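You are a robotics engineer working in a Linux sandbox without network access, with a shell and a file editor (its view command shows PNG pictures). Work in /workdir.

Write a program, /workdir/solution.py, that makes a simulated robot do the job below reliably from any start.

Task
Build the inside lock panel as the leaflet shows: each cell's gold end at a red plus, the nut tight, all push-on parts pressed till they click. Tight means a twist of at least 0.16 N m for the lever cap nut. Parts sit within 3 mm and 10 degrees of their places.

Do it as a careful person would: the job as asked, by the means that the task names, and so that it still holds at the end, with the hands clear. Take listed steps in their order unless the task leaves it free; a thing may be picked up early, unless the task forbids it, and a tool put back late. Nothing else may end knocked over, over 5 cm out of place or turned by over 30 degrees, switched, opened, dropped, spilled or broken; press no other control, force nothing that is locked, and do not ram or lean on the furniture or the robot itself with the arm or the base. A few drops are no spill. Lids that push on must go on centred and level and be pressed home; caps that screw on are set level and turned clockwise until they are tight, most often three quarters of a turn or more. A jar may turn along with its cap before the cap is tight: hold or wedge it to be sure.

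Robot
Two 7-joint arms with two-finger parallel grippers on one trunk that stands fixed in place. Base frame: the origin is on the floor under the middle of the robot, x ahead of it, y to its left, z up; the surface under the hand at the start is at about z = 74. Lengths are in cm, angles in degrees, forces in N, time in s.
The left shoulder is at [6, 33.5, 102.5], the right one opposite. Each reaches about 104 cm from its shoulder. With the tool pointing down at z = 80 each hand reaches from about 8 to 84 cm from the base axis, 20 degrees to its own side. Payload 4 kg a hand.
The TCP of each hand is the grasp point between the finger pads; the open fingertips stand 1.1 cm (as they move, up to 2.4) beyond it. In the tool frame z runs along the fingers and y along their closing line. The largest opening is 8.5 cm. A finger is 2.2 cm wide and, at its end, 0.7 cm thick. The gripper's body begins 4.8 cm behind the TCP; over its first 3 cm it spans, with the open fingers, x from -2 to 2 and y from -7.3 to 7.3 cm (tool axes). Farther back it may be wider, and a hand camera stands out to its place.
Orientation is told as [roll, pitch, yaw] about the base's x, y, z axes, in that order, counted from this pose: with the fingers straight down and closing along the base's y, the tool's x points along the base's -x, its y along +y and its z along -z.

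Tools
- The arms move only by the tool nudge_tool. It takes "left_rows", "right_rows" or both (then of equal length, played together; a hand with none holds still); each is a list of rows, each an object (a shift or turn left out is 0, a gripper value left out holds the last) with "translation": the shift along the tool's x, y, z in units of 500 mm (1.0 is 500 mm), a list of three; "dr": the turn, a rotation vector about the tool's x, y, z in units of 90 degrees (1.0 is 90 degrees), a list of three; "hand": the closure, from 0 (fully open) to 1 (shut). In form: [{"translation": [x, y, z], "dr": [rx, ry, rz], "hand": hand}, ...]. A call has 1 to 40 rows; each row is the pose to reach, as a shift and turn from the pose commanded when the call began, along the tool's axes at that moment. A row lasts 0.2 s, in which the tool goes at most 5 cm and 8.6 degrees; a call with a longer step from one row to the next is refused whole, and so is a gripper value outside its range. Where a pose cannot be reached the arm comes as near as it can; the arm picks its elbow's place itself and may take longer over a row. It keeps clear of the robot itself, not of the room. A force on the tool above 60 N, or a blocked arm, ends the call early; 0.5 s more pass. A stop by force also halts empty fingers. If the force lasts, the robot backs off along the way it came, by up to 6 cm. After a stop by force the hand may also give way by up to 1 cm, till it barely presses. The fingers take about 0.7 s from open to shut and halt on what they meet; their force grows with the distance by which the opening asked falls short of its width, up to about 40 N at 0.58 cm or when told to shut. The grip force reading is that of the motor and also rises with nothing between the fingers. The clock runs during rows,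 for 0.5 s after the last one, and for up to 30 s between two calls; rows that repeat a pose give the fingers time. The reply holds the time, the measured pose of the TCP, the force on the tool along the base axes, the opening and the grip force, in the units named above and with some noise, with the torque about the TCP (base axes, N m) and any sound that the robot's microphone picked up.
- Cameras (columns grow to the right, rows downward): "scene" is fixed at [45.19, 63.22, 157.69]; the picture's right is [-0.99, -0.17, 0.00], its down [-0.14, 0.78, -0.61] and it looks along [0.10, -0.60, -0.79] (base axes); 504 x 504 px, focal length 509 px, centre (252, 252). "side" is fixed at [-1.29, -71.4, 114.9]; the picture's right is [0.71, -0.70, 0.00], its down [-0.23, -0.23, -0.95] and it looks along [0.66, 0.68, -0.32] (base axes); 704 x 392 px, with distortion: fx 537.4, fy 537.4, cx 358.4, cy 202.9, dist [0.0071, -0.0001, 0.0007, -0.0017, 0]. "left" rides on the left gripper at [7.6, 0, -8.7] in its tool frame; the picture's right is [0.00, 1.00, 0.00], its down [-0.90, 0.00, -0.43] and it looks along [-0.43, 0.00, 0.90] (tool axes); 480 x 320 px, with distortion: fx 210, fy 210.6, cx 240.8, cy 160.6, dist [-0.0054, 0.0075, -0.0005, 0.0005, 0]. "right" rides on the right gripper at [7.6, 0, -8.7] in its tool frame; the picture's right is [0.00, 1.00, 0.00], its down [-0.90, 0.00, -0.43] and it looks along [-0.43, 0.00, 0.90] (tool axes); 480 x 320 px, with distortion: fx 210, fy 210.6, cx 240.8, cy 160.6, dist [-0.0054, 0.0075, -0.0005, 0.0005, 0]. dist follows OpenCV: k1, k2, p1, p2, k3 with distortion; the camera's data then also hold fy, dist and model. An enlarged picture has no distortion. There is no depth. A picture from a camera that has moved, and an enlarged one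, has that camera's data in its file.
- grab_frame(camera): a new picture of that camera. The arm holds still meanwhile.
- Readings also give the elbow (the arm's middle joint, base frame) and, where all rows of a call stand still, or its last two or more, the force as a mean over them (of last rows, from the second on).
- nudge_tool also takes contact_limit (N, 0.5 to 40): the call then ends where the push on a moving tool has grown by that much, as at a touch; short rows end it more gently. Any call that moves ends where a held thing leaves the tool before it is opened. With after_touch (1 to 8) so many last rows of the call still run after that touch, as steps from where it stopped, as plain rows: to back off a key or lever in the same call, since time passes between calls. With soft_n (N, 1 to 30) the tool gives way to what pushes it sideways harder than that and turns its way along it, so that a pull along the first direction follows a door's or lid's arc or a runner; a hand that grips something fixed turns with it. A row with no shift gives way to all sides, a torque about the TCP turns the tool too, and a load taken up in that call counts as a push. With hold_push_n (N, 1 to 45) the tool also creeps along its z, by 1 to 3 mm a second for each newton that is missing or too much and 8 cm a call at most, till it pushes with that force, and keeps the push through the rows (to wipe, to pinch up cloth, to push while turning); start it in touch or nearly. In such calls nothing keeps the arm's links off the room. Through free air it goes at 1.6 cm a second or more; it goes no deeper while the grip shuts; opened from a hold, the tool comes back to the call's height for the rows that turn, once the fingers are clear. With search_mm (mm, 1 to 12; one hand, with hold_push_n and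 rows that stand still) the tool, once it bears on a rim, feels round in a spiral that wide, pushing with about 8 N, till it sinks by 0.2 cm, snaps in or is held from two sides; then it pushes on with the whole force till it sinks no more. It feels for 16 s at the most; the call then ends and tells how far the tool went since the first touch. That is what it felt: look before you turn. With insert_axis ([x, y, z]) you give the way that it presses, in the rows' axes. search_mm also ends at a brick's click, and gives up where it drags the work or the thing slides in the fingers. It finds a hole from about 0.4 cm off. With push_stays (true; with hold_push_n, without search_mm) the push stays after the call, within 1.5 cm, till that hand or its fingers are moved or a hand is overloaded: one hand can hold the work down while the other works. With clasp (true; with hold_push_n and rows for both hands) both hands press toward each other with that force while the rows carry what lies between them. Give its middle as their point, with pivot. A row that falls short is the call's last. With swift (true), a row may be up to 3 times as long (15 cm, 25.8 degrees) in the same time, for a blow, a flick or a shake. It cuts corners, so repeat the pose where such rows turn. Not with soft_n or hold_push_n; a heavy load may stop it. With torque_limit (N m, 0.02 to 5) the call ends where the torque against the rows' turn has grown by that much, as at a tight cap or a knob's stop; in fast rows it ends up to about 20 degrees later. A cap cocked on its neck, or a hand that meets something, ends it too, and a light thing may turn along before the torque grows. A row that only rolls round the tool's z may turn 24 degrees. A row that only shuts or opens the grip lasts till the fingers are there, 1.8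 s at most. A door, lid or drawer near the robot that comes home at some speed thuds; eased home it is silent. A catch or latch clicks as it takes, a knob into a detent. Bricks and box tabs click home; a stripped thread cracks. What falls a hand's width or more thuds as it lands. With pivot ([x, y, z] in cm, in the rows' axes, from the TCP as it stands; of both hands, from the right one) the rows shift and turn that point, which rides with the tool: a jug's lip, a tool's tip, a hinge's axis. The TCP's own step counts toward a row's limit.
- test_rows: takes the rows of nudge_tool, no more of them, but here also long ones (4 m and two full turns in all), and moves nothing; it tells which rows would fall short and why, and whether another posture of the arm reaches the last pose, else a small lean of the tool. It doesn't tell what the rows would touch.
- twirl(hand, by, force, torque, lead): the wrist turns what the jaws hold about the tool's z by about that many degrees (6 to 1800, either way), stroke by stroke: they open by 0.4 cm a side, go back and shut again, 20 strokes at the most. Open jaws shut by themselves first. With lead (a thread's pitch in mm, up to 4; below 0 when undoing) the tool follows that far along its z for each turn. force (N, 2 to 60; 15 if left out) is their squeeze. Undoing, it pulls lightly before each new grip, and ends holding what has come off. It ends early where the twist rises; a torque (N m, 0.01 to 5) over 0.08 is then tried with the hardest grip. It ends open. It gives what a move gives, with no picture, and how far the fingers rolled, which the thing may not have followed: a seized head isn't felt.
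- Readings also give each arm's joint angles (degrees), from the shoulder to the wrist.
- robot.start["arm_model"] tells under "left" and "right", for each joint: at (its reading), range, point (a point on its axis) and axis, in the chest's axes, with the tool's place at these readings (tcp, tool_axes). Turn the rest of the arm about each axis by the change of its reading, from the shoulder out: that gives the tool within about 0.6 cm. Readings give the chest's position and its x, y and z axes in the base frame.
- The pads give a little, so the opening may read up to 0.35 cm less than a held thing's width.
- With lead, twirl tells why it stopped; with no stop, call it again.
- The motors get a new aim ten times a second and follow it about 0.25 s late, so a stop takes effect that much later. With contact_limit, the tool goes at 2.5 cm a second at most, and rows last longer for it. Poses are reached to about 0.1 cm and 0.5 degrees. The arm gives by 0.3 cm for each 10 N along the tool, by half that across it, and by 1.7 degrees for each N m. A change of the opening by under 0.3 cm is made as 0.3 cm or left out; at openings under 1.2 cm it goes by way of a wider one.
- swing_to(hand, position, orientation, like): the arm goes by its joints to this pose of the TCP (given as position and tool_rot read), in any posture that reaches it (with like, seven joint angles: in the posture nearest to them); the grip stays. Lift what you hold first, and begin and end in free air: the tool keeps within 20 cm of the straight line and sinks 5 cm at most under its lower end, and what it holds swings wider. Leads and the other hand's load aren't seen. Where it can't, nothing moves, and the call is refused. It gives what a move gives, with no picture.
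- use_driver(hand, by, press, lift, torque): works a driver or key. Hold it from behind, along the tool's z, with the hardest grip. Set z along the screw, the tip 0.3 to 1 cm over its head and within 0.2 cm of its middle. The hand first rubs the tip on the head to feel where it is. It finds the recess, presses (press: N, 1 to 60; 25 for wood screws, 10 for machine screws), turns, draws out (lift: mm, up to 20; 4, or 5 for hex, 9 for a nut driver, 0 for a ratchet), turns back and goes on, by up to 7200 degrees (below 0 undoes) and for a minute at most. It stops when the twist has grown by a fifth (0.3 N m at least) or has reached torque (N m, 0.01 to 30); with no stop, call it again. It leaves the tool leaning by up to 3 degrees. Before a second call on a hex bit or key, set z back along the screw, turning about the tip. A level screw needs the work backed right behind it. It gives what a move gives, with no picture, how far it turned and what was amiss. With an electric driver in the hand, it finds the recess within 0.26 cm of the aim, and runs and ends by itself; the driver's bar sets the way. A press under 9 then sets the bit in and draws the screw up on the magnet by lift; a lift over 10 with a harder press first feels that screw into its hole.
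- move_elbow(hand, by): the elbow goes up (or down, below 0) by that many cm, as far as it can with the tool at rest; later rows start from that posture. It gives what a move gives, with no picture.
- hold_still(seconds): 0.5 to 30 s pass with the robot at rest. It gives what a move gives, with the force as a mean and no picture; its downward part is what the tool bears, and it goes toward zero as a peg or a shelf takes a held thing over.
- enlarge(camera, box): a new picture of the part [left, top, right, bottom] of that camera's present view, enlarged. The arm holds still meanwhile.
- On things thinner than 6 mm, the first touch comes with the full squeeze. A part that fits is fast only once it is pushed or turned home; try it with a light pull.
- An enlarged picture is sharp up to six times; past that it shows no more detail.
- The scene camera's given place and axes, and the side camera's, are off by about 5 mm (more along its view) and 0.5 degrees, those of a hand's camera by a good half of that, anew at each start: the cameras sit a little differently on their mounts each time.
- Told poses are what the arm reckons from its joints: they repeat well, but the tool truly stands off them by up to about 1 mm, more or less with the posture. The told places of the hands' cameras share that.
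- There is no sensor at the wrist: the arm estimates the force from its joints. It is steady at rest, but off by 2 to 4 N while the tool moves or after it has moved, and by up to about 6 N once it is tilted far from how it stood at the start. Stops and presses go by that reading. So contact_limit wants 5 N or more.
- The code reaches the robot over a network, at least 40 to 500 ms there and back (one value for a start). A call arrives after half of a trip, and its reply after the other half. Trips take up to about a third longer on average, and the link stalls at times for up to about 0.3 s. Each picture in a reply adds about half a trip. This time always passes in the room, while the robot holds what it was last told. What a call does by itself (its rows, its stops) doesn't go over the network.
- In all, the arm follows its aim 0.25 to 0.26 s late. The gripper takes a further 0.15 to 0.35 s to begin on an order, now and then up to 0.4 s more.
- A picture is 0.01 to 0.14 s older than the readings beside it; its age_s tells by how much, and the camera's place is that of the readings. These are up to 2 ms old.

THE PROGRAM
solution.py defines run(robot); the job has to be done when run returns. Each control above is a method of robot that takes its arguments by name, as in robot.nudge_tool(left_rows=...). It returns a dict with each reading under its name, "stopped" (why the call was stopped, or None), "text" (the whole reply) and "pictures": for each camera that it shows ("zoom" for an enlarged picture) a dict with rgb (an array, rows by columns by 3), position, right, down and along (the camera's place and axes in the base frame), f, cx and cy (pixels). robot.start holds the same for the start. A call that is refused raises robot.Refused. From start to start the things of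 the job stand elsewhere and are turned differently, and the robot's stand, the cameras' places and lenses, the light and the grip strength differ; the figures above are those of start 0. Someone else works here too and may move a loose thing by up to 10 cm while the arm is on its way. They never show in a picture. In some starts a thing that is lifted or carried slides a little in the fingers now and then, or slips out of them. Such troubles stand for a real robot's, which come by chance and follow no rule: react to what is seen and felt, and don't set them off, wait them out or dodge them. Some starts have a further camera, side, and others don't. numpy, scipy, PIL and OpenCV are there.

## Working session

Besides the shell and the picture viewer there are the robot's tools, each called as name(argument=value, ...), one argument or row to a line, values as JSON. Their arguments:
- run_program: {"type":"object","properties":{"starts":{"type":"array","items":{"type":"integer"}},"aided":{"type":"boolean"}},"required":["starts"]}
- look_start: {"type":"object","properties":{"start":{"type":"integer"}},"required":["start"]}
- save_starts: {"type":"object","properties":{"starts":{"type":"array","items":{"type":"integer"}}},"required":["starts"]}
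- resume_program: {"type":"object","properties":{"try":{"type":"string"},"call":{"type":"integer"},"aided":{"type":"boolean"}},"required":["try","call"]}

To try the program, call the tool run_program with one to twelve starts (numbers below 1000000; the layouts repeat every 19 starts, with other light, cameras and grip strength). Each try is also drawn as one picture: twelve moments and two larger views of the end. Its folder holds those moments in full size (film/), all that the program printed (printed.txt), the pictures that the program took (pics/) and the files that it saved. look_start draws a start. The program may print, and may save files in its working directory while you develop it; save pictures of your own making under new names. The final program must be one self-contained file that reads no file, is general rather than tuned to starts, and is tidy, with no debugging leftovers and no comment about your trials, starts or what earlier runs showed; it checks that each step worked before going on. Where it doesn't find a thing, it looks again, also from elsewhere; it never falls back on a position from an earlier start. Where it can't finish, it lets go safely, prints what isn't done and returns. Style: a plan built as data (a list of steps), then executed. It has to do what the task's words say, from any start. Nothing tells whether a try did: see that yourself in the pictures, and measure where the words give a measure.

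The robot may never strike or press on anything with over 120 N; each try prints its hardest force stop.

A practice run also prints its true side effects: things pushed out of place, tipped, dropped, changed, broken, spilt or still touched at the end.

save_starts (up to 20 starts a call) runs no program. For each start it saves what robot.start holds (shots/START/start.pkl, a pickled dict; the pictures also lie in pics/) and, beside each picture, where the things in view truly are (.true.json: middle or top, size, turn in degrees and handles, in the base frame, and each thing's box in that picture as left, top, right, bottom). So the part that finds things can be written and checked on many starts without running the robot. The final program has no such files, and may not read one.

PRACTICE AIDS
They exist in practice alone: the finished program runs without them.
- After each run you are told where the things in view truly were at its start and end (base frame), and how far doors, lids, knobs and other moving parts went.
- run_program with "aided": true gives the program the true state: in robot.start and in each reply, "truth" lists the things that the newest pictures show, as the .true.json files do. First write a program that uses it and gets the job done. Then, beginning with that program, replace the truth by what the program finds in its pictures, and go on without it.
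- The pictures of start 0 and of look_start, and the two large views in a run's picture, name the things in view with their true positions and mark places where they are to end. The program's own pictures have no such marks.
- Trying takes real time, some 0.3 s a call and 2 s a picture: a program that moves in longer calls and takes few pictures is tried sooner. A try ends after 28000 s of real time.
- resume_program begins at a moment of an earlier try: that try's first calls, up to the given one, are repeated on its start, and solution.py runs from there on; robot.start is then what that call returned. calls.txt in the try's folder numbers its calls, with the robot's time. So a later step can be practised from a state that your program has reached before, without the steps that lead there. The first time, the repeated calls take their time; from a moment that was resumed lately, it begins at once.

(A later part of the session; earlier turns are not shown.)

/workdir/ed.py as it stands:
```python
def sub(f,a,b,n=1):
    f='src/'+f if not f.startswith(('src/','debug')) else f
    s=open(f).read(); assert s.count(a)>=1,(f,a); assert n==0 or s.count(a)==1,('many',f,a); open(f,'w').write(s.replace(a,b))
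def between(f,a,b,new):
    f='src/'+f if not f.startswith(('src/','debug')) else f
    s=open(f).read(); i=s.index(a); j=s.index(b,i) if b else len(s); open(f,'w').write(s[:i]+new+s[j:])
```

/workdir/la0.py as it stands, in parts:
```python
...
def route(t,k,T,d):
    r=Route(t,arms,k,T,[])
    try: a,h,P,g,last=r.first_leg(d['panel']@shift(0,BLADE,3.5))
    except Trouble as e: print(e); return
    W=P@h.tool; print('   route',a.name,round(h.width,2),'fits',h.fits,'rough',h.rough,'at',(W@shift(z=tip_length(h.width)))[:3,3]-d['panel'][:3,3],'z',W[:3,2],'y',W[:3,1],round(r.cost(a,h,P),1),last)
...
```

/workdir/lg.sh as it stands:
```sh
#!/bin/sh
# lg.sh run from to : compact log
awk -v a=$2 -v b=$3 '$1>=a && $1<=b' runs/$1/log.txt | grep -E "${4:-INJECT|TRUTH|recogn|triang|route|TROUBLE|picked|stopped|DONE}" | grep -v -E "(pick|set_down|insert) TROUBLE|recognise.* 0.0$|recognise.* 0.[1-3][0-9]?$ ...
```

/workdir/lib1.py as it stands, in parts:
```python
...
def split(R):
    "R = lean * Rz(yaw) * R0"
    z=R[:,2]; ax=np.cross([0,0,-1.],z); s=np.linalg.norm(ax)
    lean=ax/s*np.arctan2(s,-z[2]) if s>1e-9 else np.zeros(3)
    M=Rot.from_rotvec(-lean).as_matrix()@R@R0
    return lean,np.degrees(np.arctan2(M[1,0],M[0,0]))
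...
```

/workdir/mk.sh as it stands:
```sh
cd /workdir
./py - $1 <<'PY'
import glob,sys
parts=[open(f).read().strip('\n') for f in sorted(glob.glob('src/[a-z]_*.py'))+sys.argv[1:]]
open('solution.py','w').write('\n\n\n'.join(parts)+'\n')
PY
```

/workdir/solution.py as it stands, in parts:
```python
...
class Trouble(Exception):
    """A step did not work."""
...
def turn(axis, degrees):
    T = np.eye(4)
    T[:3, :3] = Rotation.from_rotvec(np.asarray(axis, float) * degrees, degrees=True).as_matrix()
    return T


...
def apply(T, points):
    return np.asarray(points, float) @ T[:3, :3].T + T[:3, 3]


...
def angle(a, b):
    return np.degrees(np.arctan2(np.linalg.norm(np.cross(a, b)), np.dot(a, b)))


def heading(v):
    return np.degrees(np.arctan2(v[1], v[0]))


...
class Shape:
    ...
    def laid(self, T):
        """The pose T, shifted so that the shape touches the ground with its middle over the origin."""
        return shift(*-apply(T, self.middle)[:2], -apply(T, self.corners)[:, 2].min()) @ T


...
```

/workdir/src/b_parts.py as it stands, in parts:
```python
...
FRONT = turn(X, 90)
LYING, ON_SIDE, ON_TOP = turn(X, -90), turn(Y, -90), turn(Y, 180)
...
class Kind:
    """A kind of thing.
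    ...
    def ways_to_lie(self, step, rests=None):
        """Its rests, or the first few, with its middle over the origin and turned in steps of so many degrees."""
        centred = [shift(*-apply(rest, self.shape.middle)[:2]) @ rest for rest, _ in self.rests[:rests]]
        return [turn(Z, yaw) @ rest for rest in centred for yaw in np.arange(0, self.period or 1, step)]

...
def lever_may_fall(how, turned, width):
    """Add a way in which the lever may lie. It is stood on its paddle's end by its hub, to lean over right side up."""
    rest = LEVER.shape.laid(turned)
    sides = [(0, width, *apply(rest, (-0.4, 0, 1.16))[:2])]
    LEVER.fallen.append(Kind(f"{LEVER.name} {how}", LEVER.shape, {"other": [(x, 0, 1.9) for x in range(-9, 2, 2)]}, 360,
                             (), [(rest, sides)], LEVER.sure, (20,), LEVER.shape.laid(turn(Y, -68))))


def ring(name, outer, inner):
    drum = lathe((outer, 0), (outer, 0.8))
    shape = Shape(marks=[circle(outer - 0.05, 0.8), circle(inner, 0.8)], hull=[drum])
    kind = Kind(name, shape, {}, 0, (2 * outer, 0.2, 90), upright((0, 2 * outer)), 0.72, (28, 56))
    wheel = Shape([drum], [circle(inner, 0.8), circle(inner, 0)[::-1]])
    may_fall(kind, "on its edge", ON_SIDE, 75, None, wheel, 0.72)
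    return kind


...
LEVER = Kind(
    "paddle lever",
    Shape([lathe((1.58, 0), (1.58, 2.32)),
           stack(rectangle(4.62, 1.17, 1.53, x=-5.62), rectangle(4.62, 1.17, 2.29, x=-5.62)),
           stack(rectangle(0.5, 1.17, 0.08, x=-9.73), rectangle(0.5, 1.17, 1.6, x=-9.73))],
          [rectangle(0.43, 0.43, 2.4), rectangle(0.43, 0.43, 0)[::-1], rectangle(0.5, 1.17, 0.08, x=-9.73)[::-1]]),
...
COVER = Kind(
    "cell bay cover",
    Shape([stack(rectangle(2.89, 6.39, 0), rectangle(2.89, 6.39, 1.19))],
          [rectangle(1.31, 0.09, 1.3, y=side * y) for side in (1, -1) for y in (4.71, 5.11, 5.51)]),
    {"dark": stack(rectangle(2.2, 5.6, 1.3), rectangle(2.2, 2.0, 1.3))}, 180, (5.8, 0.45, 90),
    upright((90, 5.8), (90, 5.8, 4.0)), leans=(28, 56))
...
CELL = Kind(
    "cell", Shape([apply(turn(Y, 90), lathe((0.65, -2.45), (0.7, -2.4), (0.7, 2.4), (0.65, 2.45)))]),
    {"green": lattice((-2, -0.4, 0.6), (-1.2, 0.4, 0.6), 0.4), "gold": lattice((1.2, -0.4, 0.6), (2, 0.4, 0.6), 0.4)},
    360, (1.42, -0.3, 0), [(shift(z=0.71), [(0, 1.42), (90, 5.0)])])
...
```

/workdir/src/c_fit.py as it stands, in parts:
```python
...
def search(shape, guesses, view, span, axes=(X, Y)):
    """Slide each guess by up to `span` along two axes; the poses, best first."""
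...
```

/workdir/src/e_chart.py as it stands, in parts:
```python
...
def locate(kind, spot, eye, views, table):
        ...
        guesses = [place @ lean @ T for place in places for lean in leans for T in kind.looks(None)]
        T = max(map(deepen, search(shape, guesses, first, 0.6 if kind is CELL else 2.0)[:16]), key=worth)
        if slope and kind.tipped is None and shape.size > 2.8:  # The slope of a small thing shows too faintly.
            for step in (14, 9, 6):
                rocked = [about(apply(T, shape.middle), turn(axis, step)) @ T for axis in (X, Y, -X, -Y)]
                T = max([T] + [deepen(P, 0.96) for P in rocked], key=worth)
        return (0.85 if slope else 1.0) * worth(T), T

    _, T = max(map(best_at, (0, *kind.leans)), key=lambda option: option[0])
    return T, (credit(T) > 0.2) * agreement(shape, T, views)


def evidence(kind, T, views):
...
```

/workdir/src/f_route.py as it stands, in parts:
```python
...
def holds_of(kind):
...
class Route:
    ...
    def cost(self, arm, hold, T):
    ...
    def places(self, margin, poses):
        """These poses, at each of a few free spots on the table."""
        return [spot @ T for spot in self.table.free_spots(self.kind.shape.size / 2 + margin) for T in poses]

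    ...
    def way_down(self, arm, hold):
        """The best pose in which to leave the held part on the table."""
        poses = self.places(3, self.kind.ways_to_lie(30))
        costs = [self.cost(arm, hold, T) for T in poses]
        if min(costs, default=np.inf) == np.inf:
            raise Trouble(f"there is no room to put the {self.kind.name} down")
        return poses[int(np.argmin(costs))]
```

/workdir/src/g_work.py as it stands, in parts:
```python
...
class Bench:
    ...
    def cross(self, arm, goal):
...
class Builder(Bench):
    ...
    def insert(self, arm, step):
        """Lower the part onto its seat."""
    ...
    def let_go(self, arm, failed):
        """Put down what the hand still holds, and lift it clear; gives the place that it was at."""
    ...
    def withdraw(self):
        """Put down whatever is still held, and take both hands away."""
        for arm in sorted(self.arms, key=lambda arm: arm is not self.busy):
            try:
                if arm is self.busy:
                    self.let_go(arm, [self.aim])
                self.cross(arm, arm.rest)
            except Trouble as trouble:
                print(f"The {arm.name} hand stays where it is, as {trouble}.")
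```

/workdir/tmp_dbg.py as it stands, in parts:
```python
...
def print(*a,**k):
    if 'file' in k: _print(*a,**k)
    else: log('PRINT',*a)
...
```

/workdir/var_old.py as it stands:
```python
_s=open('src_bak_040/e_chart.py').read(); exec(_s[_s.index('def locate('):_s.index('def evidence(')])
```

```bash
cd /workdir && ./lg.sh 044_start17 690 749 | cut -c1-200 | tail -42; echo; ./lg.sh 044_start12 985 1900 'INJECT|TRUTH|PRINT|picked|newcomer|locate|examine|likel|route|leg|GAVE' | cut -c1-170 | head -70
```

```text
 692.6 picked w 1.41
 697.4 INJECT DROP cell [-4.73 -9.36 7.96]
 725.9 route right w 1.4204907079185713 tilt 0 cost 0.07 to None last False
 747.0 picked w 1.41

 989.3 picked w 5.81
 996.8 INJECT DROP cell bay cover [ 4.1 -15.84 7.51]
 1000.6 PRINT Trouble: injected drop.
 1106.1 newcomer #599 None
 1110.4 locate cell bay cover #601 [ 9.48 -20.03 0.28] zaxis [0.01 0.03 1.] 0.45
 1110.4 route right w 5.8 tilt 13 cost 0.45 to [11.95 -40.02 -0.03] last False
 1153.6 PRINT Trouble: the cell bay cover is not where it was seen.
 1273.9 newcomer #677 None
 1279.8 locate cell bay cover #679 [ 9.52 -20.06 0.33] zaxis [0.01 0.02 1.] 0.46
 1279.8 route right w 5.8 tilt 1 cost 1.19 to [6.68 -49.38 -0.04] last False
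 1321.3 PRINT Trouble: the cell bay cover is not where it was seen.
 1333.9 newcomer #695 None
 1338.4 locate cell bay cover #697 [ 9.5 -20.02 0.31] zaxis [0.01 0.03 1.] 0.42
 1338.4 route right w 5.8 tilt 17 cost 1.63 to [6.68 -49.38 -0.04] last False
 1378.1 PRINT Trouble: the cell bay cover is not where it was seen.
 1389.3 newcomer #713 None
 1395.2 locate cell bay cover #715 [ 9.5 -20.05 0.35] zaxis [0.01 0.02 1.] 0.45
 1395.2 route right w 5.8 tilt 1 cost 2.57 to [6.81 -49.13 -0.04] last False
 1437.0 PRINT Trouble: the cell bay cover is not where it was seen.
 1447.1 locate cell bay cover #731 [9.55 -20.01 0.6] zaxis [ 0. -0. 1.] 0.52
 1447.1 route right w 5.8 tilt 15 cost 3.03 to [6.68 -49.38 -0.04] last False
 1495.0 picked w 5.81
 1496.5 TRUTH [9.71 -20.02 3.6] tilt 180
 1512.9 route right w 5.8 tilt 0 cost 0.02 to [0. -9.6 3.2] last True
 1522.5 PRINT Trouble: the cell bay cover is not where it was seen.
 1534.4 route right w 5.8 tilt 0 cost 4.38 to [0. -9.6 3.2] last True
 1545.6 PRINT Trouble: the cell bay cover is not where it was seen.
 1557.5 route right w 5.8 tilt 0 cost 6.27 to [0. -9.6 3.2] last True
 1562.0 PRINT Trouble: the cell bay cover is not where it was seen.
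 1571.9 locate cell bay cover #794 [ 6.2 -49.06 0.52] zaxis [-0. -0. 1.] 0.56
 1571.9 route right w 5.8 tilt 25 cost 4.92 to [5.45 -35.26 -0.03] last False
 1613.0 picked w 5.81
 1614.7 PRINT Trouble: the cell bay cover has shifted in the fingers.
 1740.9 locate cell bay cover #876 [-10.74 -52.44 0.54] zaxis [-0. 0. 1.] 0.58
 1740.9 route right w 5.8 tilt 0 cost 0.15 to [0. -9.6 3.2] last True
 1771.9 PRINT Trouble: the cell bay cover is not where it was seen.
 1789.8 route right w 5.8 tilt 0 cost 0.16 to [8.19 -46.26 -0.04] last False
 1813.7 picked w 5.81
 1835.5 route right w 5.8 tilt 0 cost 0.03 to [0. -9.6 3.2] last True
 1847.3 picked w 5.81
```

```bash
cd /workdir && awk '$1>697 && $1<750' runs/044_start17/log.txt | cut -c1-170 | grep -v "^ *[0-9.]* *#.*nudge" | head -40; cat vw.py | head -12; ./py vw.py 044_start12:601 044_start12:602 044_start12:794 044_start12:876
```

```text
  697.4     INJECT DROP cell [-4.73 -9.36  7.96]
  700.4   insert TROUBLE injected drop
  700.4   PRINT Trouble: injected drop.
  700.4   RECOVER #407
  717.0   FIND cell #413
  721.5       newcomer #415 [-5.86 -8.72  3.5 ]
  725.9         locate cell #417 [-6.52 -9.52  1.2 ] zaxis [-0.21  0.48  0.85] 0.91
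  725.9   route right w 1.4204907079185713 fits False tilt 0 cost 0.07 to None last False cpu 0.7
  725.9   PICK #419
  740.3       confirm #422 [-0.01 -0.01  0.  ] 0.92
  745.2       confirm #426 [-0.06  0.02  0.  ] 0.74
  747.0   picked w 1.41
  748.4   PRINT Trouble: the cell lay awkwardly, and is put down elsewhere.
  748.4   RECOVER #428
  749.4   recover TROUBLE there is no room to put the cell down
  749.4   PRINT Trouble: there is no room to put the cell down.
  749.4   RECOVER #429
# usage: vw.py run:n,n,... [run:n...]   (n = call number, or a tag)
from dev import *
K={k.name:k for k in list(globals().values()) if isinstance(k,Kind)}
ims=[]; sc=0.7
for arg in sys.argv[1:]:
    if ':' not in arg: sc=float(arg); continue
    run,sel=arg.split(':'); sel=sel.split(','); d=load(f'runs/{run}/data.pkl')
    for v in d['views']:
        if str(v['n']) in sel or v['tag'] in sel:
            w=mkview(v,v['mount'])
            if 'panel' in v:
                w.blockers=v['blockers']; S=Shape(marks=v['marks']); im=draw(w,S,v['panel'])
```

View /workdir/view/m.png

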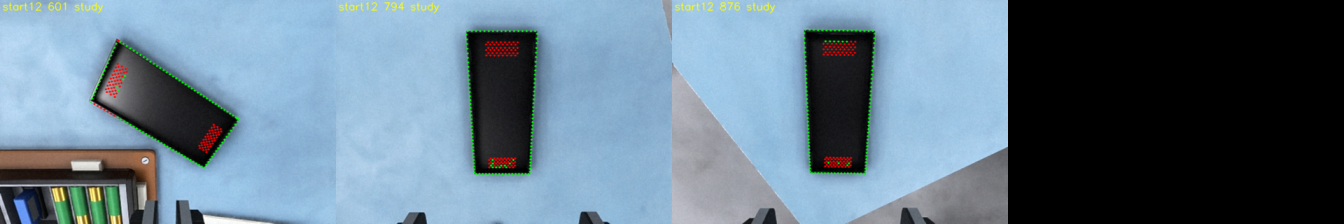

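```bash
cd /workdir && grep -h "PRINT" runs/044_start{3,9,12}/log.txt | sed 's/^ *[0-9.]* *//' | sed 's/; the commanded.*//' | sort | uniq -c | sort -rn | grep -v "not where" | cut -c1-170; ./lg.sh 044_start3 2960 3560 'INJECT|TRUTH|PRINT|picked|locate|route|GAVE|DONE' | cut -c1-150 | head -50
```

```text
     63 PRINT Trouble: injected drop.
      5 PRINT Trouble: the fingers did not get round the small trim ring.
      3 PRINT Trouble: the right hand was stopped on its way: stopped in row 5 (right hand): the held thing left the tool
      3 PRINT Trouble: the lamp lens on its side lay awkwardly, and is put down elsewhere.
      2 PRINT Trouble: the right hand was stopped on its way: stopped (right hand): the held thing left the tool
      2 PRINT Trouble: the paddle lever on its right side has slipped from the fingers.
      2 PRINT Trouble: the left hand was stopped on its way: stopped (left hand): the held thing left the tool
      1 PRINT Trouble: the turn piece on its side lay awkwardly, and is put down elsewhere.
      1 PRINT Trouble: the right hand was stopped on its way: stopped in row 1 (right hand): the held thing left the tool
      1 PRINT Trouble: the radio module has slipped from the fingers.
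      1 PRINT Trouble: the paddle lever on its right side lay awkwardly, and is put down elsewhere.
      1 PRINT Trouble: the paddle lever lay awkwardly, and is put down elsewhere.
      1 PRINT Trouble: the left hand was stopped on its way: stopped in row 5 (left hand): the held thing left the tool
      1 PRINT Trouble: the large trim ring on its edge lay awkwardly, and is put down elsewhere.
      1 PRINT Trouble: the lamp lens was not found.
      1 PRINT Trouble: the lamp lens on its side has shifted in the fingers.
      1 PRINT Trouble: the fingers did not get round the privacy button upside down.
      1 PRINT Trouble: the fingers did not close on the medium trim ring.
      1 PRINT Trouble: the fingers did not close on the lamp lens on its side.
      1 PRINT Trouble: the cell bay cover has slipped from the fingers.
      1 PRINT Trouble: the cell bay cover has shifted in the fingers.
      1 PRINT Trouble: the cell bay cover does not go onto its seat.
 2961.5 INJECT DROP paddle lever [ 3.34 6.08 10.63]
 2964.9 PRINT Trouble: injected drop.
 2970.7 TRUTH [-10.19 -0.08 1.47] tilt 89
 2983.4 route left w 2.35 tilt 35 cost 0.74 to [4.59 53.25 9.43] last True
 2990.9 PRINT Trouble: the paddle lever on its left side is not where it was seen.
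 3029.6 route right w 2.35 tilt 15 cost 3.89 to [4.14 -39.03 1.6] last False
 3044.7 picked w 2.41
 3046.3 PRINT Trouble: the paddle lever on its right side has slipped from the fingers.
 3064.8 route left w 2.35 tilt 0 cost 3.82 to [-5.37 33.8 1.56] last False
 3084.0 PRINT Trouble: the paddle lever on its right side is not where it was seen.
 3118.3 route right w 2.35 tilt 0 cost 3.79 to [4.07 -47.7 1.6] last False
 3138.9 PRINT Trouble: the paddle lever on its right side is not where it was seen.
 3153.2 locate paddle lever #1747 [-10.75 -0.94 0.2] zaxis [0.45 0.34 0.82] 0.4
 3153.2 locate paddle lever upside down #1747 [-10.14 -0.58 1.5] zaxis [ 0.01 -0.04 -1. ] 0.59
 3153.2 locate paddle lever on its left side #1747 [-10.47 -0.49 1.07] zaxis [0.96 0.27 0.03] 0.47
 3153.2 locate paddle lever on its right side #1747 [-10.24 -0.59 1.36] zaxis [0.95 0.29 0.15] 0.79
 3153.2 route right w 2.897443255568888 tilt 10 cost 0.33 to None last False
 3200.1 picked w 1.09
 3201.6 PRINT Trouble: the paddle lever on its right side lay awkwardly, and is put down elsewhere.
 3233.7 route right w 2.35 tilt 0 cost 0.0 to [12.87 -28.79 1.59] last False
 3245.2 PRINT Trouble: the paddle lever on its right side is not where it was seen.
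 3262.8 route right w 2.35 tilt 0 cost 1.5 to [9.74 -27.92 1.59] last False
 3276.6 picked w 2.41
 3278.1 PRINT Trouble: the paddle lever on its right side has slipped from the fingers.
 3296.4 route right w 2.35 tilt 0 cost 3.0 to [9.94 -34.52 1.6] last False
 3309.9 picked w 2.41
 3315.3 PRINT Trouble: the right hand was stopped on its way: stopped (right hand): the held thing left the to
 3333.2 route right w 3.2 tilt 0 cost 0.06 to [4.39 -35.45 2.42] last False
 3346.7 picked w 3.2
 3364.4 route right w 3.2 tilt 55 cost 3.17 to [1.89 -29.63 9.47] last True
 3381.3 picked w 3.2
 3384.7 PRINT Trouble: the right hand was stopped on its way: stopped in row 5 (right hand): the held thing le
 3404.9 route right w 3.2 tilt 55 cost 3.1 to [-4.6 -52.86 9.48] last True
 3420.3 picked w 3.2
 3433.8 INJECT DROP paddle lever [ -0.5 -50.95 16.18]
 3437.3 PRINT Trouble: injected drop.
 3446.2 TRUTH [ 8.41 -43.38 1.27] tilt 180
 3458.2 route right w 3.2 tilt 0 cost 0.21 to [14.89 -29.33 2.41] last False
 3473.2 picked w 3.2
 3492.8 route right w 3.2 tilt 55 cost 2.74 to [-7.35 -50. 9.48] last True
 3511.6 picked w 3.2
 3557.8 route right w 3.2 tilt 0 cost 3.96 to [-0. 1.2 4.3] last True
```

```bash
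cd /workdir && for t in 3044 3276; do awk -v t=$t '$1>t-8 && $1<t+4' runs/044_start3/log.txt | cut -c1-190; echo; done; awk '$1>3309 && $1<3316' runs/044_start3/log.txt | cut -c1-190
```

```text
 3036.4       confirm #1699 [-0.03  0.09  0.  ] 0.65
 3042.6     #1703 nudge r {'contact_limit': 7} tip [-9.07 -3.28  0.48] F [1.9, -2.8, -1.1] w 3.47 
 3042.6       confirm #1704 [-0.01  0.01  0.  ] 0.67
 3044.7     #1705 nudge r {} tip [-9.08 -3.25  0.43] F [2.1, -2.0, 0.2] w 2.41 
 3044.7   picked w 2.41
 3046.3   #1706 nudge r {} tip [-9.1  -3.27  3.44] F [1.5, -1.3, -0.3] w 0.0 ['stopped in row 4 (right hand): the held thing left the tool; the commanded pose is now the measured one']
 3046.3   inspect TROUBLE the paddle lever on its right side has slipped from the fingers
 3046.3   PRINT Trouble: the paddle lever on its right side has slipped from the fingers.
 3046.3   RECOVER #1706

 3268.7       confirm #1791 [-0.   -0.05  0.  ] 0.64
 3274.8     #1795 nudge r {'contact_limit': 7} tip [ 11.05 -41.86   0.32] F [2.2, -1.2, -0.6] w 3.54 
 3274.8       confirm #1796 [-0.06  0.06  0.  ] 0.61
 3276.6     #1797 nudge r {} tip [ 11.04 -41.87   0.22] F [1.8, -1.1, -0.8] w 2.41 
 3276.6   picked w 2.41
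 3278.1   inspect TROUBLE the paddle lever on its right side has slipped from the fingers
 3278.1   PRINT Trouble: the paddle lever on its right side has slipped from the fingers.
 3278.1   RECOVER #1798

 3309.9     #1816 nudge r {} tip [ 10.68 -41.82   0.24] F [1.4, -1.8, 0.7] w 2.41 
 3309.9   picked w 2.41
 3311.4     inspect #1818 [ 0.01 -0.   -0.02  0.05  1.57 -0.37] free [ 0.01 -0.03  1.93] ag 0.58 y 0.01
 3311.4   SET_DOWN #1818
 3315.3     #1820 swing r {} tip [ 11.04 -38.69   5.78] F [2.5, -1.5, 0.9] w 0.0 ['stopped (right hand): the held thing left the tool; the commanded pose is now the measured one']
 3315.3   set_down TROUBLE the right hand was stopped on its way: stopped (right hand): the held thing left the tool; the commanded pose is now the measured one
 3315.3   PRINT Trouble: the right hand was stopped on its way: stopped (right hand): the held thing left the tool; the commanded pose is now the measured one.
 3315.3   RECOVER #1820
```

```bash
cd /workdir && cat > /tmp/q.py <<'E'
import glob,re
for f in sorted(glob.glob('runs/0[34]*/log.txt')):
    L=open(f).read().split('\n'); route=None; name=''
    for i,l in enumerate(L):
        if ' route ' in l: route=l
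        if 'picked' in l and route and ' w 2.35 ' in route:
            nxt=[m for m in L[i+1:i+40] if re.search('PRINT|route|DONE',m)][:1]
            print(f[5:-8],l.split()[0],' '.join(route.split()[2:9]),'fits' in route and route.split()[-3:-2],'->',' '.join(nxt[0].split()[1:])[:60] if nxt else '')
E
./py /tmp/q.py | cut -c1-170 | tail -30
```

```text
033_start40 1227.0 right w 2.35 fits False tilt 0 ['False'] -> route right w 3.2 fits True tilt 0 cost 0.16 to [0. 1.2 4.3 
033_start40 1517.1 right w 2.35 fits False tilt 0 ['False'] -> route right w 3.2 fits True tilt 0 cost 0.1 to [0. 1.2 4.3 0
038_start122 1477.2 left w 2.35 fits False tilt 0 ['False'] -> route left w 3.2 fits True tilt 0 cost 0.0 to [0. 1.2 4.3 0.
039_start12 3967.2 left w 2.35 fits False tilt 25 ['False'] -> PRINT Trouble: injected drop.
040_start3 2366.6 left w 2.35 fits False tilt 35 ['True'] -> route left w 3.2 fits True tilt 0 cost 1.77 to [0. 1.2 4.3 0
040_start6 2848.6 right w 2.35 fits False tilt 15 ['False'] -> route right w 3.2 fits True tilt 0 cost 0.33 to [0. 1.2 4.3 
040_start6 2955.9 left w 2.35 fits False tilt 25 ['False'] -> route left w 3.2 fits True tilt 0 cost 0.1 to [0. 1.2 4.3 0.
041_start4 2875.5 left w 2.35 fits False tilt 15 ['False'] -> route left w 2.35 fits False tilt 35 cost 0.7 to [ 18.73 30.
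041_start4 2906.2 left w 2.35 fits False tilt 35 ['True'] -> route left w 2.35 fits False tilt 15 cost 0.49 to [-11.22 23
041_start4 2962.0 left w 2.35 fits False tilt 15 ['False'] -> route right w 3.2 fits True tilt 0 cost 0.02 to [0. 1.2 4.3 
041_start4 3051.5 left w 2.35 fits False tilt 0 ['False'] -> route left w 3.2 fits True tilt 0 cost 0.01 to [0. 1.2 4.3 0
041_start8 4117.2 left w 2.35 fits False tilt 0 ['False'] -> PRINT Trouble: the paddle lever has slipped from the fingers
041_start8 4335.1 left w 2.35 fits False tilt 0 ['False'] -> PRINT Trouble: the left hand was stopped on its way: stopped
041_start8 4373.4 left w 2.35 fits False tilt 25 ['False'] -> route left w 3.2 fits True tilt 0 cost 0.01 to [-0. 1.2 4.3 
044_start12 4250.1 left w 2.35 fits False tilt 0 ['False'] -> route right w 3.2 fits True tilt 0 cost 0.44 to [0. 1.2 4.3 
044_start3 2907.6 left w 2.35 fits False tilt 15 ['False'] -> route left w 3.2 fits True tilt 0 cost 0.14 to [-0. 1.2 4.3 
044_start3 3044.7 right w 2.35 fits False tilt 15 ['False'] -> PRINT Trouble: the paddle lever on its right side has slippe
044_start3 3276.6 right w 2.35 fits False tilt 0 ['False'] -> PRINT Trouble: the paddle lever on its right side has slippe
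044_start3 3309.9 right w 2.35 fits False tilt 0 ['False'] -> PRINT Trouble: the right hand was stopped on its way: stoppe
```

```bash
cd /workdir && cat exp4.py; grep -n "lever_may_fall\|way_down" *.py src/*.py | grep -v "^solution\|^var_\|^tmp"
```

```text
# fault injection: awkward poses
import zlib, dataclasses
TODO={}
def rng_of(self): return np.random.default_rng(zlib.crc32(repr((self.link.n,np.round(self.panel[:3,3],3).tolist())).encode()))
def mark(step,what): log('INJECT DROP',step.kind.name,'[',what); D.want=step.kind.name; D.before={k for k in D.truth}
_insert=Builder.insert
def insert(self,arm,step):
    todo=TODO.get(id(step),[]); rng=rng_of(self)
    if todo and todo[0] in('edge','side'):
        what=todo.pop(0); pts=np.vstack([hand_points(arm.opening+1.5),apply(arm.load.pose,step.kind.shape.corners)])
        for _ in range(200):
            if what=='edge': T=self.panel@shift(rng.choice([-1,1])*rng.uniform(3.0,4.8),rng.uniform(-12,14),0)@turn(Z,rng.uniform(0,360))@step.kind.shape.laid(np.eye(4))
            else: T=self.table.free_spots(8)[0]@turn(Z,rng.uniform(0,360))@step.kind.shape.laid(turn(X,rng.choice([-58,58])))
            P=T@inverse(arm.load.pose); q=apply(P,pts); P=shift(z=(self.table.at(self.table.relief,q)+self.table.level-q[:,2]).max()+(rng.uniform(0.6,3) if what=='edge' else 0.4))@P
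            if min(arm.ease(P),arm.ease(shift(z=8)@P))>0.2: break
        self.travel(arm,P); arm.grip(arm.opening+1.5); arm.move(shift(z=4)@arm.pose); arm.grip(0); mark(step,what)
        raise Trouble('injected drop')
    return _insert(self,arm,step)
Builder.insert=insert
_fetch=Builder.fetch
def fetch(self,step,kind,T,failed):
    todo=TODO.get(id(step),[])
    if todo and todo[0] in('flip','wheel') and kind is step.kind and angle(T[:3,2],Z)<3 and not self.table.on_panel(kind,T):
        what=todo.pop(0); D.mark=(step,what)
        if what=='flip': kind=dataclasses.replace(kind,tipped=kind.shape.laid(turn(Y,-112)),grip=(),rests=[(np.eye(4),[(0,3.2,-0.4)])])
        else: kind=dataclasses.replace(kind,tipped=kind.fallen[0].shape.laid(ON_SIDE),grip=())
    return _fetch(self,step,kind,T,failed)
Builder.fetch=fetch
_recover=Builder.recover
def recover(self,failed):
    if getattr(D,'mark',None): mark(*D.mark); D.mark=None
    return _recover(self,failed)
Builder.recover=recover
_call2=Link.call
def call2(self,control,**a):
    r=_call2(self,control,**a)
    if control=='enlarge' and getattr(D,'step',None) and D.tag in('look_round','overview'):
        ts=[t for t in r.get('truth',[]) if t['name'].endswith(D.step.kind.name)]
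        if ts and (getattr(D,'want',None) or np.linalg.norm(np.subtract(ts[0]['centre'],getattr(D,'last',0)))>0.3) and D.step.kind is not CELL and D.armed(): t=ts[0]; D.last=t['centre']; D.want=None; log('TRUTH',np.array(t['centre'])-D.b.panel[:3,3],'tilt',t['tilt'])
    return r
Link.call=call2
_fit=Builder.fit; _find=Builder.find
class Skip(Exception): pass
def find(self,part):
    try: return _find(self,part)
    except Trouble:
        D.miss=getattr(D,'miss',0)+1
        if D.miss>=3: raise Skip()
        raise
Builder.find=find
def fit(self,step):
    D.miss=0; D.step=step; plan=list(RECIPE.get(step.kind.name,[])); TODO[id(step)]=list(plan); D.armed=lambda:len(TODO[id(step)])<len(plan)
    try: _fit(self,step)
    except (Skip,Trouble): D.depth=0; D.step=None; log('GAVE UP',step.kind.name,f'#{self.link.n}'); self.recover([])
Builder.fit=fit
_print=print
def print(*a,**k):
    if 'file' in k: _print(*a,**k)
    else: log('PRINT',*a)
_make_plan=make_plan
def make_plan(p): return [s for i,s in enumerate(_make_plan(p)) if i in SUBSET]
src/b_parts.py:90:def lever_may_fall(how, turned, width):
src/b_parts.py:167:lever_may_fall("upside down", ON_TOP, 3.2)
src/b_parts.py:168:lever_may_fall("on its left side", turn(Y, -2.3) @ FRONT, 2.35)
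src/b_parts.py:169:lever_may_fall("on its right side", turn(Y, -2.3) @ LYING, 2.35)
src/f_route.py:140:    def way_down(self, arm, hold):
src/g_work.py:421:            goal = Route(self.table, [arm], kind, arm.pose @ arm.load.pose, failed).way_down(arm, hold) @ hold.tool
```

```bash
cd /workdir && cat > e_tmp.py <<'E'
from ed import *
between('b_parts.py','def lever_may_fall','def ring(','''def may_flip(kind, how, turned, width, handle, probes, lengthwise=0):
    """Add a way in which a long part may lie. Stood on one end by a handle at the other, it topples right side up.

    lengthwise: the turn about z that brings the handle's end toward x.
    """
    rest, tipped = (kind.shape.laid(T @ turn(Z, lengthwise)) for T in (turned, turn(Y, -68)))
    rests = [(rest, [(0, width, *apply(rest, handle)[:2])])]
    kind.fallen.append(Kind(f"{kind.name} {how}", kind.shape, probes, kind.period, (), rests, kind.sure, (20,), tipped))


''')
between('b_parts.py','lever_may_fall("upside down"',None,'''HUB, PADDLE = (-0.4, 0, 1.16), {"other": [(x, 0, 1.9) for x in range(-9, 2, 2)]}
may_flip(LEVER, "upside down", ON_TOP, 3.2, HUB, PADDLE)
may_flip(LEVER, "on its left side", turn(Y, -2.3) @ FRONT, 2.35, HUB, PADDLE)
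may_flip(LEVER, "on its right side", turn(Y, -2.3) @ LYING, 2.35, HUB, PADDLE)
may_flip(COVER, "upside down", ON_TOP, 5.8, (0, -4.5, 0.6), COVER.probes, 90)
''')
between('f_route.py','    def way_down',None,'''    def way_down(self, arm, hold):
        """The best pose in which to leave the held part on the table: as it rests there, or else as it is held."""
        as_held = [turn(Z, yaw) @ self.kind.shape.laid(self.start) for yaw in range(0, 360, 30)]
        for margin, ways in itertools.product((3, 0.5), (self.kind.ways_to_lie(30), as_held)):
            poses = self.places(margin, ways)
            costs = [self.cost(arm, hold, T) for T in poses]
            if min(costs, default=np.inf) < np.inf:
                return poses[int(np.argmin(costs))]
        raise Trouble(f"there is no room to put the {self.kind.name} down")
''')
sub('e_chart.py','''    _, T = max(map(best_at, (0, *kind.leans)), key=lambda option: option[0])
''','''    _, T = max(map(best_at, (0, *kind.leans)), key=lambda option: option[0])
    if kind is CELL:  # Its roll about its axis makes no difference.
        T = T @ turn(X, -heading((T[2, 2], T[2, 1])))
''')
between('g_work.py','        for arm in sorted(self.arms, key=lambda arm: arm is not self.busy):',None,'''        for arm in sorted(self.arms, key=lambda arm: arm is not self.busy):
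            for _ in range(3):
                try:
                    if arm is self.busy:
                        self.let_go(arm, [self.aim])
                    self.cross(arm, arm.rest)
                    break
                except Trouble as trouble:
                    print(f"Trouble in taking the {arm.name} hand away: {trouble}.")
''')
s=open('exp4.py').read()
s=s.replace("        if what=='flip': kind=","        if what=='flip' and kind is COVER: kind=dataclasses.replace(kind,tipped=kind.shape.laid(turn(Y,-112)@turn(Z,90)),grip=(),rests=[(turn(Z,90),[(0,5.8,4.5)])])\n        elif what=='flip': kind=")
open('exp4.py','w').write(s)
E
./py e_tmp.py; rm e_tmp.py; sh mk.sh; cat > /tmp/q.py <<'E'
import sys; sys.path.insert(0,'/workdir'); sys.path.insert(0,'/tmp')
import numpy as np, solution as a, sol_042 as b
for k,l in zip(a.LEVER.fallen,b.LEVER.fallen):
    print(k.name,np.allclose(k.rests[0][0],l.rests[0][0]),np.allclose(k.rests[0][1],l.rests[0][1]),np.allclose(k.tipped,l.tipped),k.period==l.period,k.probes==l.probes)
k=a.COVER.fallen[0]; np.set_printoptions(precision=2,suppress=True); print(k.rests,k.tipped,a.apply(k.tipped,(0,-4.5,.6)))
for h in a.holds_of(k): print(round(a.angle((k.rests[0][0]@h.tool)[:3,2],-a.Z)),round(a.angle((k.tipped@h.tool)[:3,2],-a.Z)),a.apply(k.rests[0][0]@h.tool,h.points)[:,2].min().round(2),a.apply(k.tipped@h.tool,h.points)[:,2].min().round(2))
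E
./py /tmp/q.py; awk 'length>120' solution.py; tail -c 300 src/g_work.py | cat -A | tail -4
```

```text
paddle lever upside down True True True True True
paddle lever on its left side True True True True True
paddle lever on its right side True True True True True
[(array([[-0. ,  1. ,  0. , -0. ],
       [ 1. ,  0. ,  0. ,  0. ],
       [-0. ,  0. , -1. ,  1.3],
       [ 0. ,  0. ,  0. ,  1. ]]), [(0, 5.8, np.float64(-4.5), np.float64(-9.992007221626409e-16))])] [[ 0.   -0.37 -0.93  0.6 ]
 [ 1.    0.    0.    0.  ]
 [ 0.   -0.93  0.37  5.92]
 [ 0.    0.    0.    1.  ]] [ 1.73 -0.   10.32]
55 57 -2.56 9.25
35 77 0.2 8.34
15 97 0.2 2.41
0 112 0.2 -4.5
15 127 0.2 -10.59
35 147 0.2 -16.43
55 167 0.2 -19.02
55 167 -2.56 -19.02
35 147 0.2 -16.43
15 127 0.2 -10.59
0 112 0.2 -5.19
15 97 0.2 -1.96
35 77 0.2 1.98
55 57 0.2 6.06
                    self.cross(arm, arm.rest)$
                    break$
                except Trouble as trouble:$
                    print(f"Trouble in taking the {arm.name} hand away: {trouble}.")$
```

```bash
cd /workdir && (cat debug.py exp4.py; echo "SUBSET=[1,2,3,5,12]; RECIPE={'cell bay cover':['flip','edge','flip','edge'],'cell':['edge','edge'],'paddle lever':['side','side','side']}") > tmp_dbg.py; sh mk.sh tmp_dbg.py && ./py -c "import solution"
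```

```text
(no output)
```

run_program(
  starts=[17,12,6],
  aided=true,
)

```text
start 17: the program ran to its end; ended at 1954 s after 973 calls; force stops 0; side effects: none; picture: runs/045_start17/film.png
truly, at the start (base frame, cm): large trim ring middle [44.5, 24.9, 74.4], turned -76.0 degrees; medium trim ring middle [37.5, 30.9, 74.4], turned -154.0 degrees; small trim ring middle [39.0, 37.5, 74.4], turned -177.0 degrees; paddle lever middle [58.7, 37.5, 75.2], turned -113.0 degrees; battery cell middle [38.9, -1.7, 74.7], turned 70.0 degrees; battery cell middle [35.9, -20.5, 74.7], turned 15.0 degrees; battery cell middle [49.3, -23.6, 75.1], turned -128.0 degrees; battery cell middle [34.2, -33.2, 74.7], turned 30.0 degrees; lever cap nut middle [64.7, 26.5, 74.7], turned 100.0 degrees; turn piece middle [35.9, 14.4, 75.0], turned -123.0 degrees; privacy button middle [46.4, 10.1, 74.8], turned 8.0 degrees; lamp lens middle [67.4, -8.0, 74.6], turned -177.0 degrees; radio module middle [66.7, 16.9, 74.5], turned -98.0 degrees; cell bay cover middle [58.6, -28.8, 74.6], turned -112.0 degrees; cell rest middle [44.3, -24.4, 74.5], turned -99.0 degrees; inside panel shell middle [54.0, 10.0, 78.1], turned -90.0 degrees
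truly, at the end (base frame, cm): large trim ring middle [44.5, 24.9, 74.4], turned -76.0 degrees; medium trim ring middle [37.5, 30.9, 74.4], turned -154.0 degrees; small trim ring middle [39.0, 37.5, 74.4], turned -177.0 degrees; paddle lever middle [49.7, 11.2, 79.4], turned -90.0 degrees; battery cell middle [54.2, -2.9, 76.6], turned 90.0 degrees; battery cell middle [54.2, -4.7, 76.6], turned 90.0 degrees; battery cell middle [49.3, -23.6, 75.1], turned -128.0 degrees; battery cell middle [54.2, -1.0, 76.6], turned 90.0 degrees; lever cap nut middle [64.7, 26.5, 74.7], turned 100.0 degrees; turn piece middle [35.9, 14.4, 75.0], turned -123.0 degrees; privacy button middle [46.4, 9.8, 74.8], turned 11.0 degrees; lamp lens middle [67.4, -8.0, 74.6], turned -177.0 degrees; radio module middle [66.7, 16.9, 74.5], turned -98.0 degrees; cell bay cover middle [54.1, 0.3, 77.9], turned 90.0 degrees; cell rest middle [44.3, -24.4, 74.5], turned -99.0 degrees

start 12: the program ran to its end; ended at 2376 s after 1120 calls; force stops 0; side effects: none; picture: runs/045_start12/film.png
truly, at the start (base frame, cm): large trim ring middle [43.9, 32.6, 74.4], turned -78.0 degrees; medium trim ring middle [42.7, 39.8, 74.4], turned 114.0 degrees; small trim ring middle [42.2, 21.4, 74.4], turned -121.0 degrees; paddle lever middle [72.0, 28.0, 75.2], turned 165.0 degrees; battery cell middle [46.8, -19.6, 74.7], turned 43.0 degrees; battery cell middle [55.9, -24.9, 74.7], turned 85.0 degrees; battery cell middle [51.4, -39.5, 75.3], turned -99.0 degrees; battery cell middle [42.6, -36.9, 74.7], turned -153.0 degrees; lever cap nut middle [53.2, 31.4, 74.7], turned 121.0 degrees; turn piece middle [70.8, 3.9, 75.0], turned 164.0 degrees; privacy button middle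 [67.5, -2.5, 74.8], turned -105.0 degrees; lamp lens middle [38.5, 3.7, 74.6], turned 164.0 degrees; radio module middle [71.7, -12.6, 74.5], turned 109.0 degrees; cell bay cover middle [71.0, -28.4, 74.6], turned -61.0 degrees; cell rest middle [51.8, -37.2, 74.5], turned -99.0 degrees; inside panel shell middle [59.0, -5.0, 78.1], turned -90.0 degrees
truly, at the end (base frame, cm): large trim ring middle [43.9, 32.6, 74.4], turned -78.0 degrees; medium trim ring middle [42.7, 39.8, 74.4], turned 114.0 degrees; small trim ring middle [42.2, 21.4, 74.4], turned -121.0 degrees; paddle lever middle [54.7, -3.8, 79.4], turned -90.0 degrees; battery cell middle [59.2, -16.0, 76.6], turned -90.0 degrees; battery cell middle [59.2, -19.6, 76.6], turned -90.0 degrees; battery cell middle [59.2, -17.8, 76.6], turned 90.0 degrees; battery cell middle [46.8, -35.8, 74.7], turned -165.0 degrees; lever cap nut middle [53.2, 31.4, 74.7], turned 121.0 degrees; turn piece middle [70.8, 3.9, 75.0], turned 164.0 degrees; privacy button middle [70.3, -5.0, 74.8], turned -119.0 degrees; lamp lens middle [38.5, 3.7, 74.6], turned 164.0 degrees; radio module middle [71.9, -12.6, 74.5], turned 107.0 degrees; cell bay cover middle [59.1, -14.6, 77.9], turned -90.0 degrees; cell rest middle [51.8, -37.2, 74.5], turned -99.0 degrees

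start 6: the program ran to its end; ended at 2116 s after 1152 calls; force stops 0; side effects: none; picture: runs/045_start6/film.png
truly, at the start (base frame, cm): large trim ring middle [54.3, 25.6, 74.4], turned 142.0 degrees; medium trim ring middle [59.1, 44.7, 74.4], turned -145.0 degrees; small trim ring middle [47.1, 13.7, 74.4], turned 154.0 degrees; paddle lever middle [71.2, 36.1, 75.2], turned -138.0 degrees; battery cell middle [52.8, -8.8, 74.7], turned 66.0 degrees; battery cell middle [52.5, -29.7, 75.3], turned -90.0 degrees; battery cell middle [52.9, -37.3, 75.3], turned 178.0 degrees; battery cell middle [60.8, -44.9, 74.7], turned -179.0 degrees; lever cap nut middle [49.5, 8.2, 74.7], turned -151.0 degrees; turn piece middle [80.9, 7.7, 75.0], turned -88.0 degrees; privacy button middle [55.8, -3.2, 74.8], turned 38.0 degrees; lamp lens middle [54.8, -17.9, 74.6], turned 168.0 degrees; radio module middle [49.4, -17.7, 74.5], turned 8.0 degrees; cell bay cover middle [74.8, -32.1, 74.6], turned -147.0 degrees; cell rest middle [52.5, -32.0, 74.5], turned -90.0 degrees; inside panel shell middle [64.0, 0.0, 78.1], turned -90.0 degrees
truly, at the end (base frame, cm): large trim ring middle [54.3, 25.6, 74.4], turned 142.0 degrees; medium trim ring middle [59.1, 44.7, 74.4], turned -145.0 degrees; small trim ring middle [47.1, 13.7, 74.4], turned 154.0 degrees; paddle lever middle [59.7, 1.3, 79.4], turned -90.0 degrees; battery cell middle [64.1, -12.7, 76.6], turned 90.0 degrees; battery cell middle [64.1, -10.9, 76.6], turned -90.0 degrees; battery cell middle [64.1, -14.5, 76.6], turned 90.0 degrees; battery cell middle [50.5, -13.5, 74.7], turned -167.0 degrees; lever cap nut middle [49.5, 8.2, 74.7], turned -151.0 degrees; turn piece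 middle [80.9, 7.7, 75.0], turned -88.0 degrees; privacy button middle [55.2, -3.5, 74.8], turned 32.0 degrees; lamp lens middle [54.8, -17.9, 74.6], turned 168.0 degrees; radio module middle [49.2, -17.7, 74.5], turned -149.0 degrees; cell bay cover middle [64.0, -9.5, 77.9], turned -90.0 degrees; cell rest middle [52.5, -32.0, 74.5], turned -90.0 degrees
```

```bash
cd /workdir && sh mk.sh && ./py inj.py 045 all | cut -c1-200
```

```text
== 045_start12
  cell 220.1 N+ x !round N+ x !round N+ N+ p p again
  cell 521.6 N+ x p p DONE
  cell 709.9 N- x p again
  cell 799.1 N- x p DONE
  cell 979.0 N+ p !elsewhere. x p p again
  cell 1142.8 N- x !round N- x !round N- N- !round N- N- p p DONE
  cell cover 1489.2 (13.1 -37.9 0.6) t180 x p p (7.4 -52.9 0.6) t0 x p again
  cell cover 1649.1 (-4.8 -6.0 3.5) t29 x x x 8 N+ p p DONE
    1956.2 PRINT Trouble: swing_to was refused: it found no way there; nothing moved.
  paddle 2025.0 (-19.7 -32.6 1.2) t180 x x p p (6.4 -29.5 1.2) t0 x p p again
  paddle 2254.1 (15.0 -19.7 1.2) t0 x !where (9.4 -27.7 1.2) t0 x p DONE
== 045_start17
  cell 188.6 N- x p again
  cell 256.4 N+ !round N+ !round N+ !round N+ !round N+ !round N+ !round N+ p !elsewhere. x !where x p DONE
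  cell 762.1 N+ p again
  cell 828.2 N+ p DONE
  cell 999.3 N+ p p again
  cell 1120.6 N- x p DONE
  cell cover 1275.5 (-0.2 40.8 0.6) t180 x p p (-10.7 47.0 0.6) t0 x p again
  cell cover 1425.1 (4.8 -5.3 3.6) t27 x x x 8 N+ p p DONE
  paddle 1722.5 (12.2 -38.8 1.2) t0 x p p !way (0.8 -52.0 1.2) t0 x p again
  paddle 1877.6 (11.6 -39.3 1.2) t0 x p DONE
== 045_start6
  cell 189.9 N+ x p again
  cell 257.3 N+ x p DONE
  cell 389.6 N- x p again
  cell 462.7 N+ x p DONE
    583.3 PRINT Trouble: the fingers did not get round the cell.
  cell 651.5 N+ !where N+ p !where x p again
  cell 851.5 N- x p p DONE
  cell cover 1049.5 (-13.3 -48.4 1.0) t174 x p p (2.1 -46.0 0.7) t0 x p p !stopped (2.9 -28.9 0.7) t0 x p p again
  cell cover 1300.9 x p p (12.7 -40.6 0.7) t0 x p p again
  cell cover 1479.4 (-5.5 -1.6 3.2) t30 x x x 8 N+ p p DONE
  paddle 1850.5 (6.3 -33.9 1.3) t0 x p again
  paddle 1911.9 (13.6 -0.5 1.3) t0 x p p again
  paddle 2019.5 (16.0 -25.9 1.3) t0 x p p DONE
32 drops 0 given up
```

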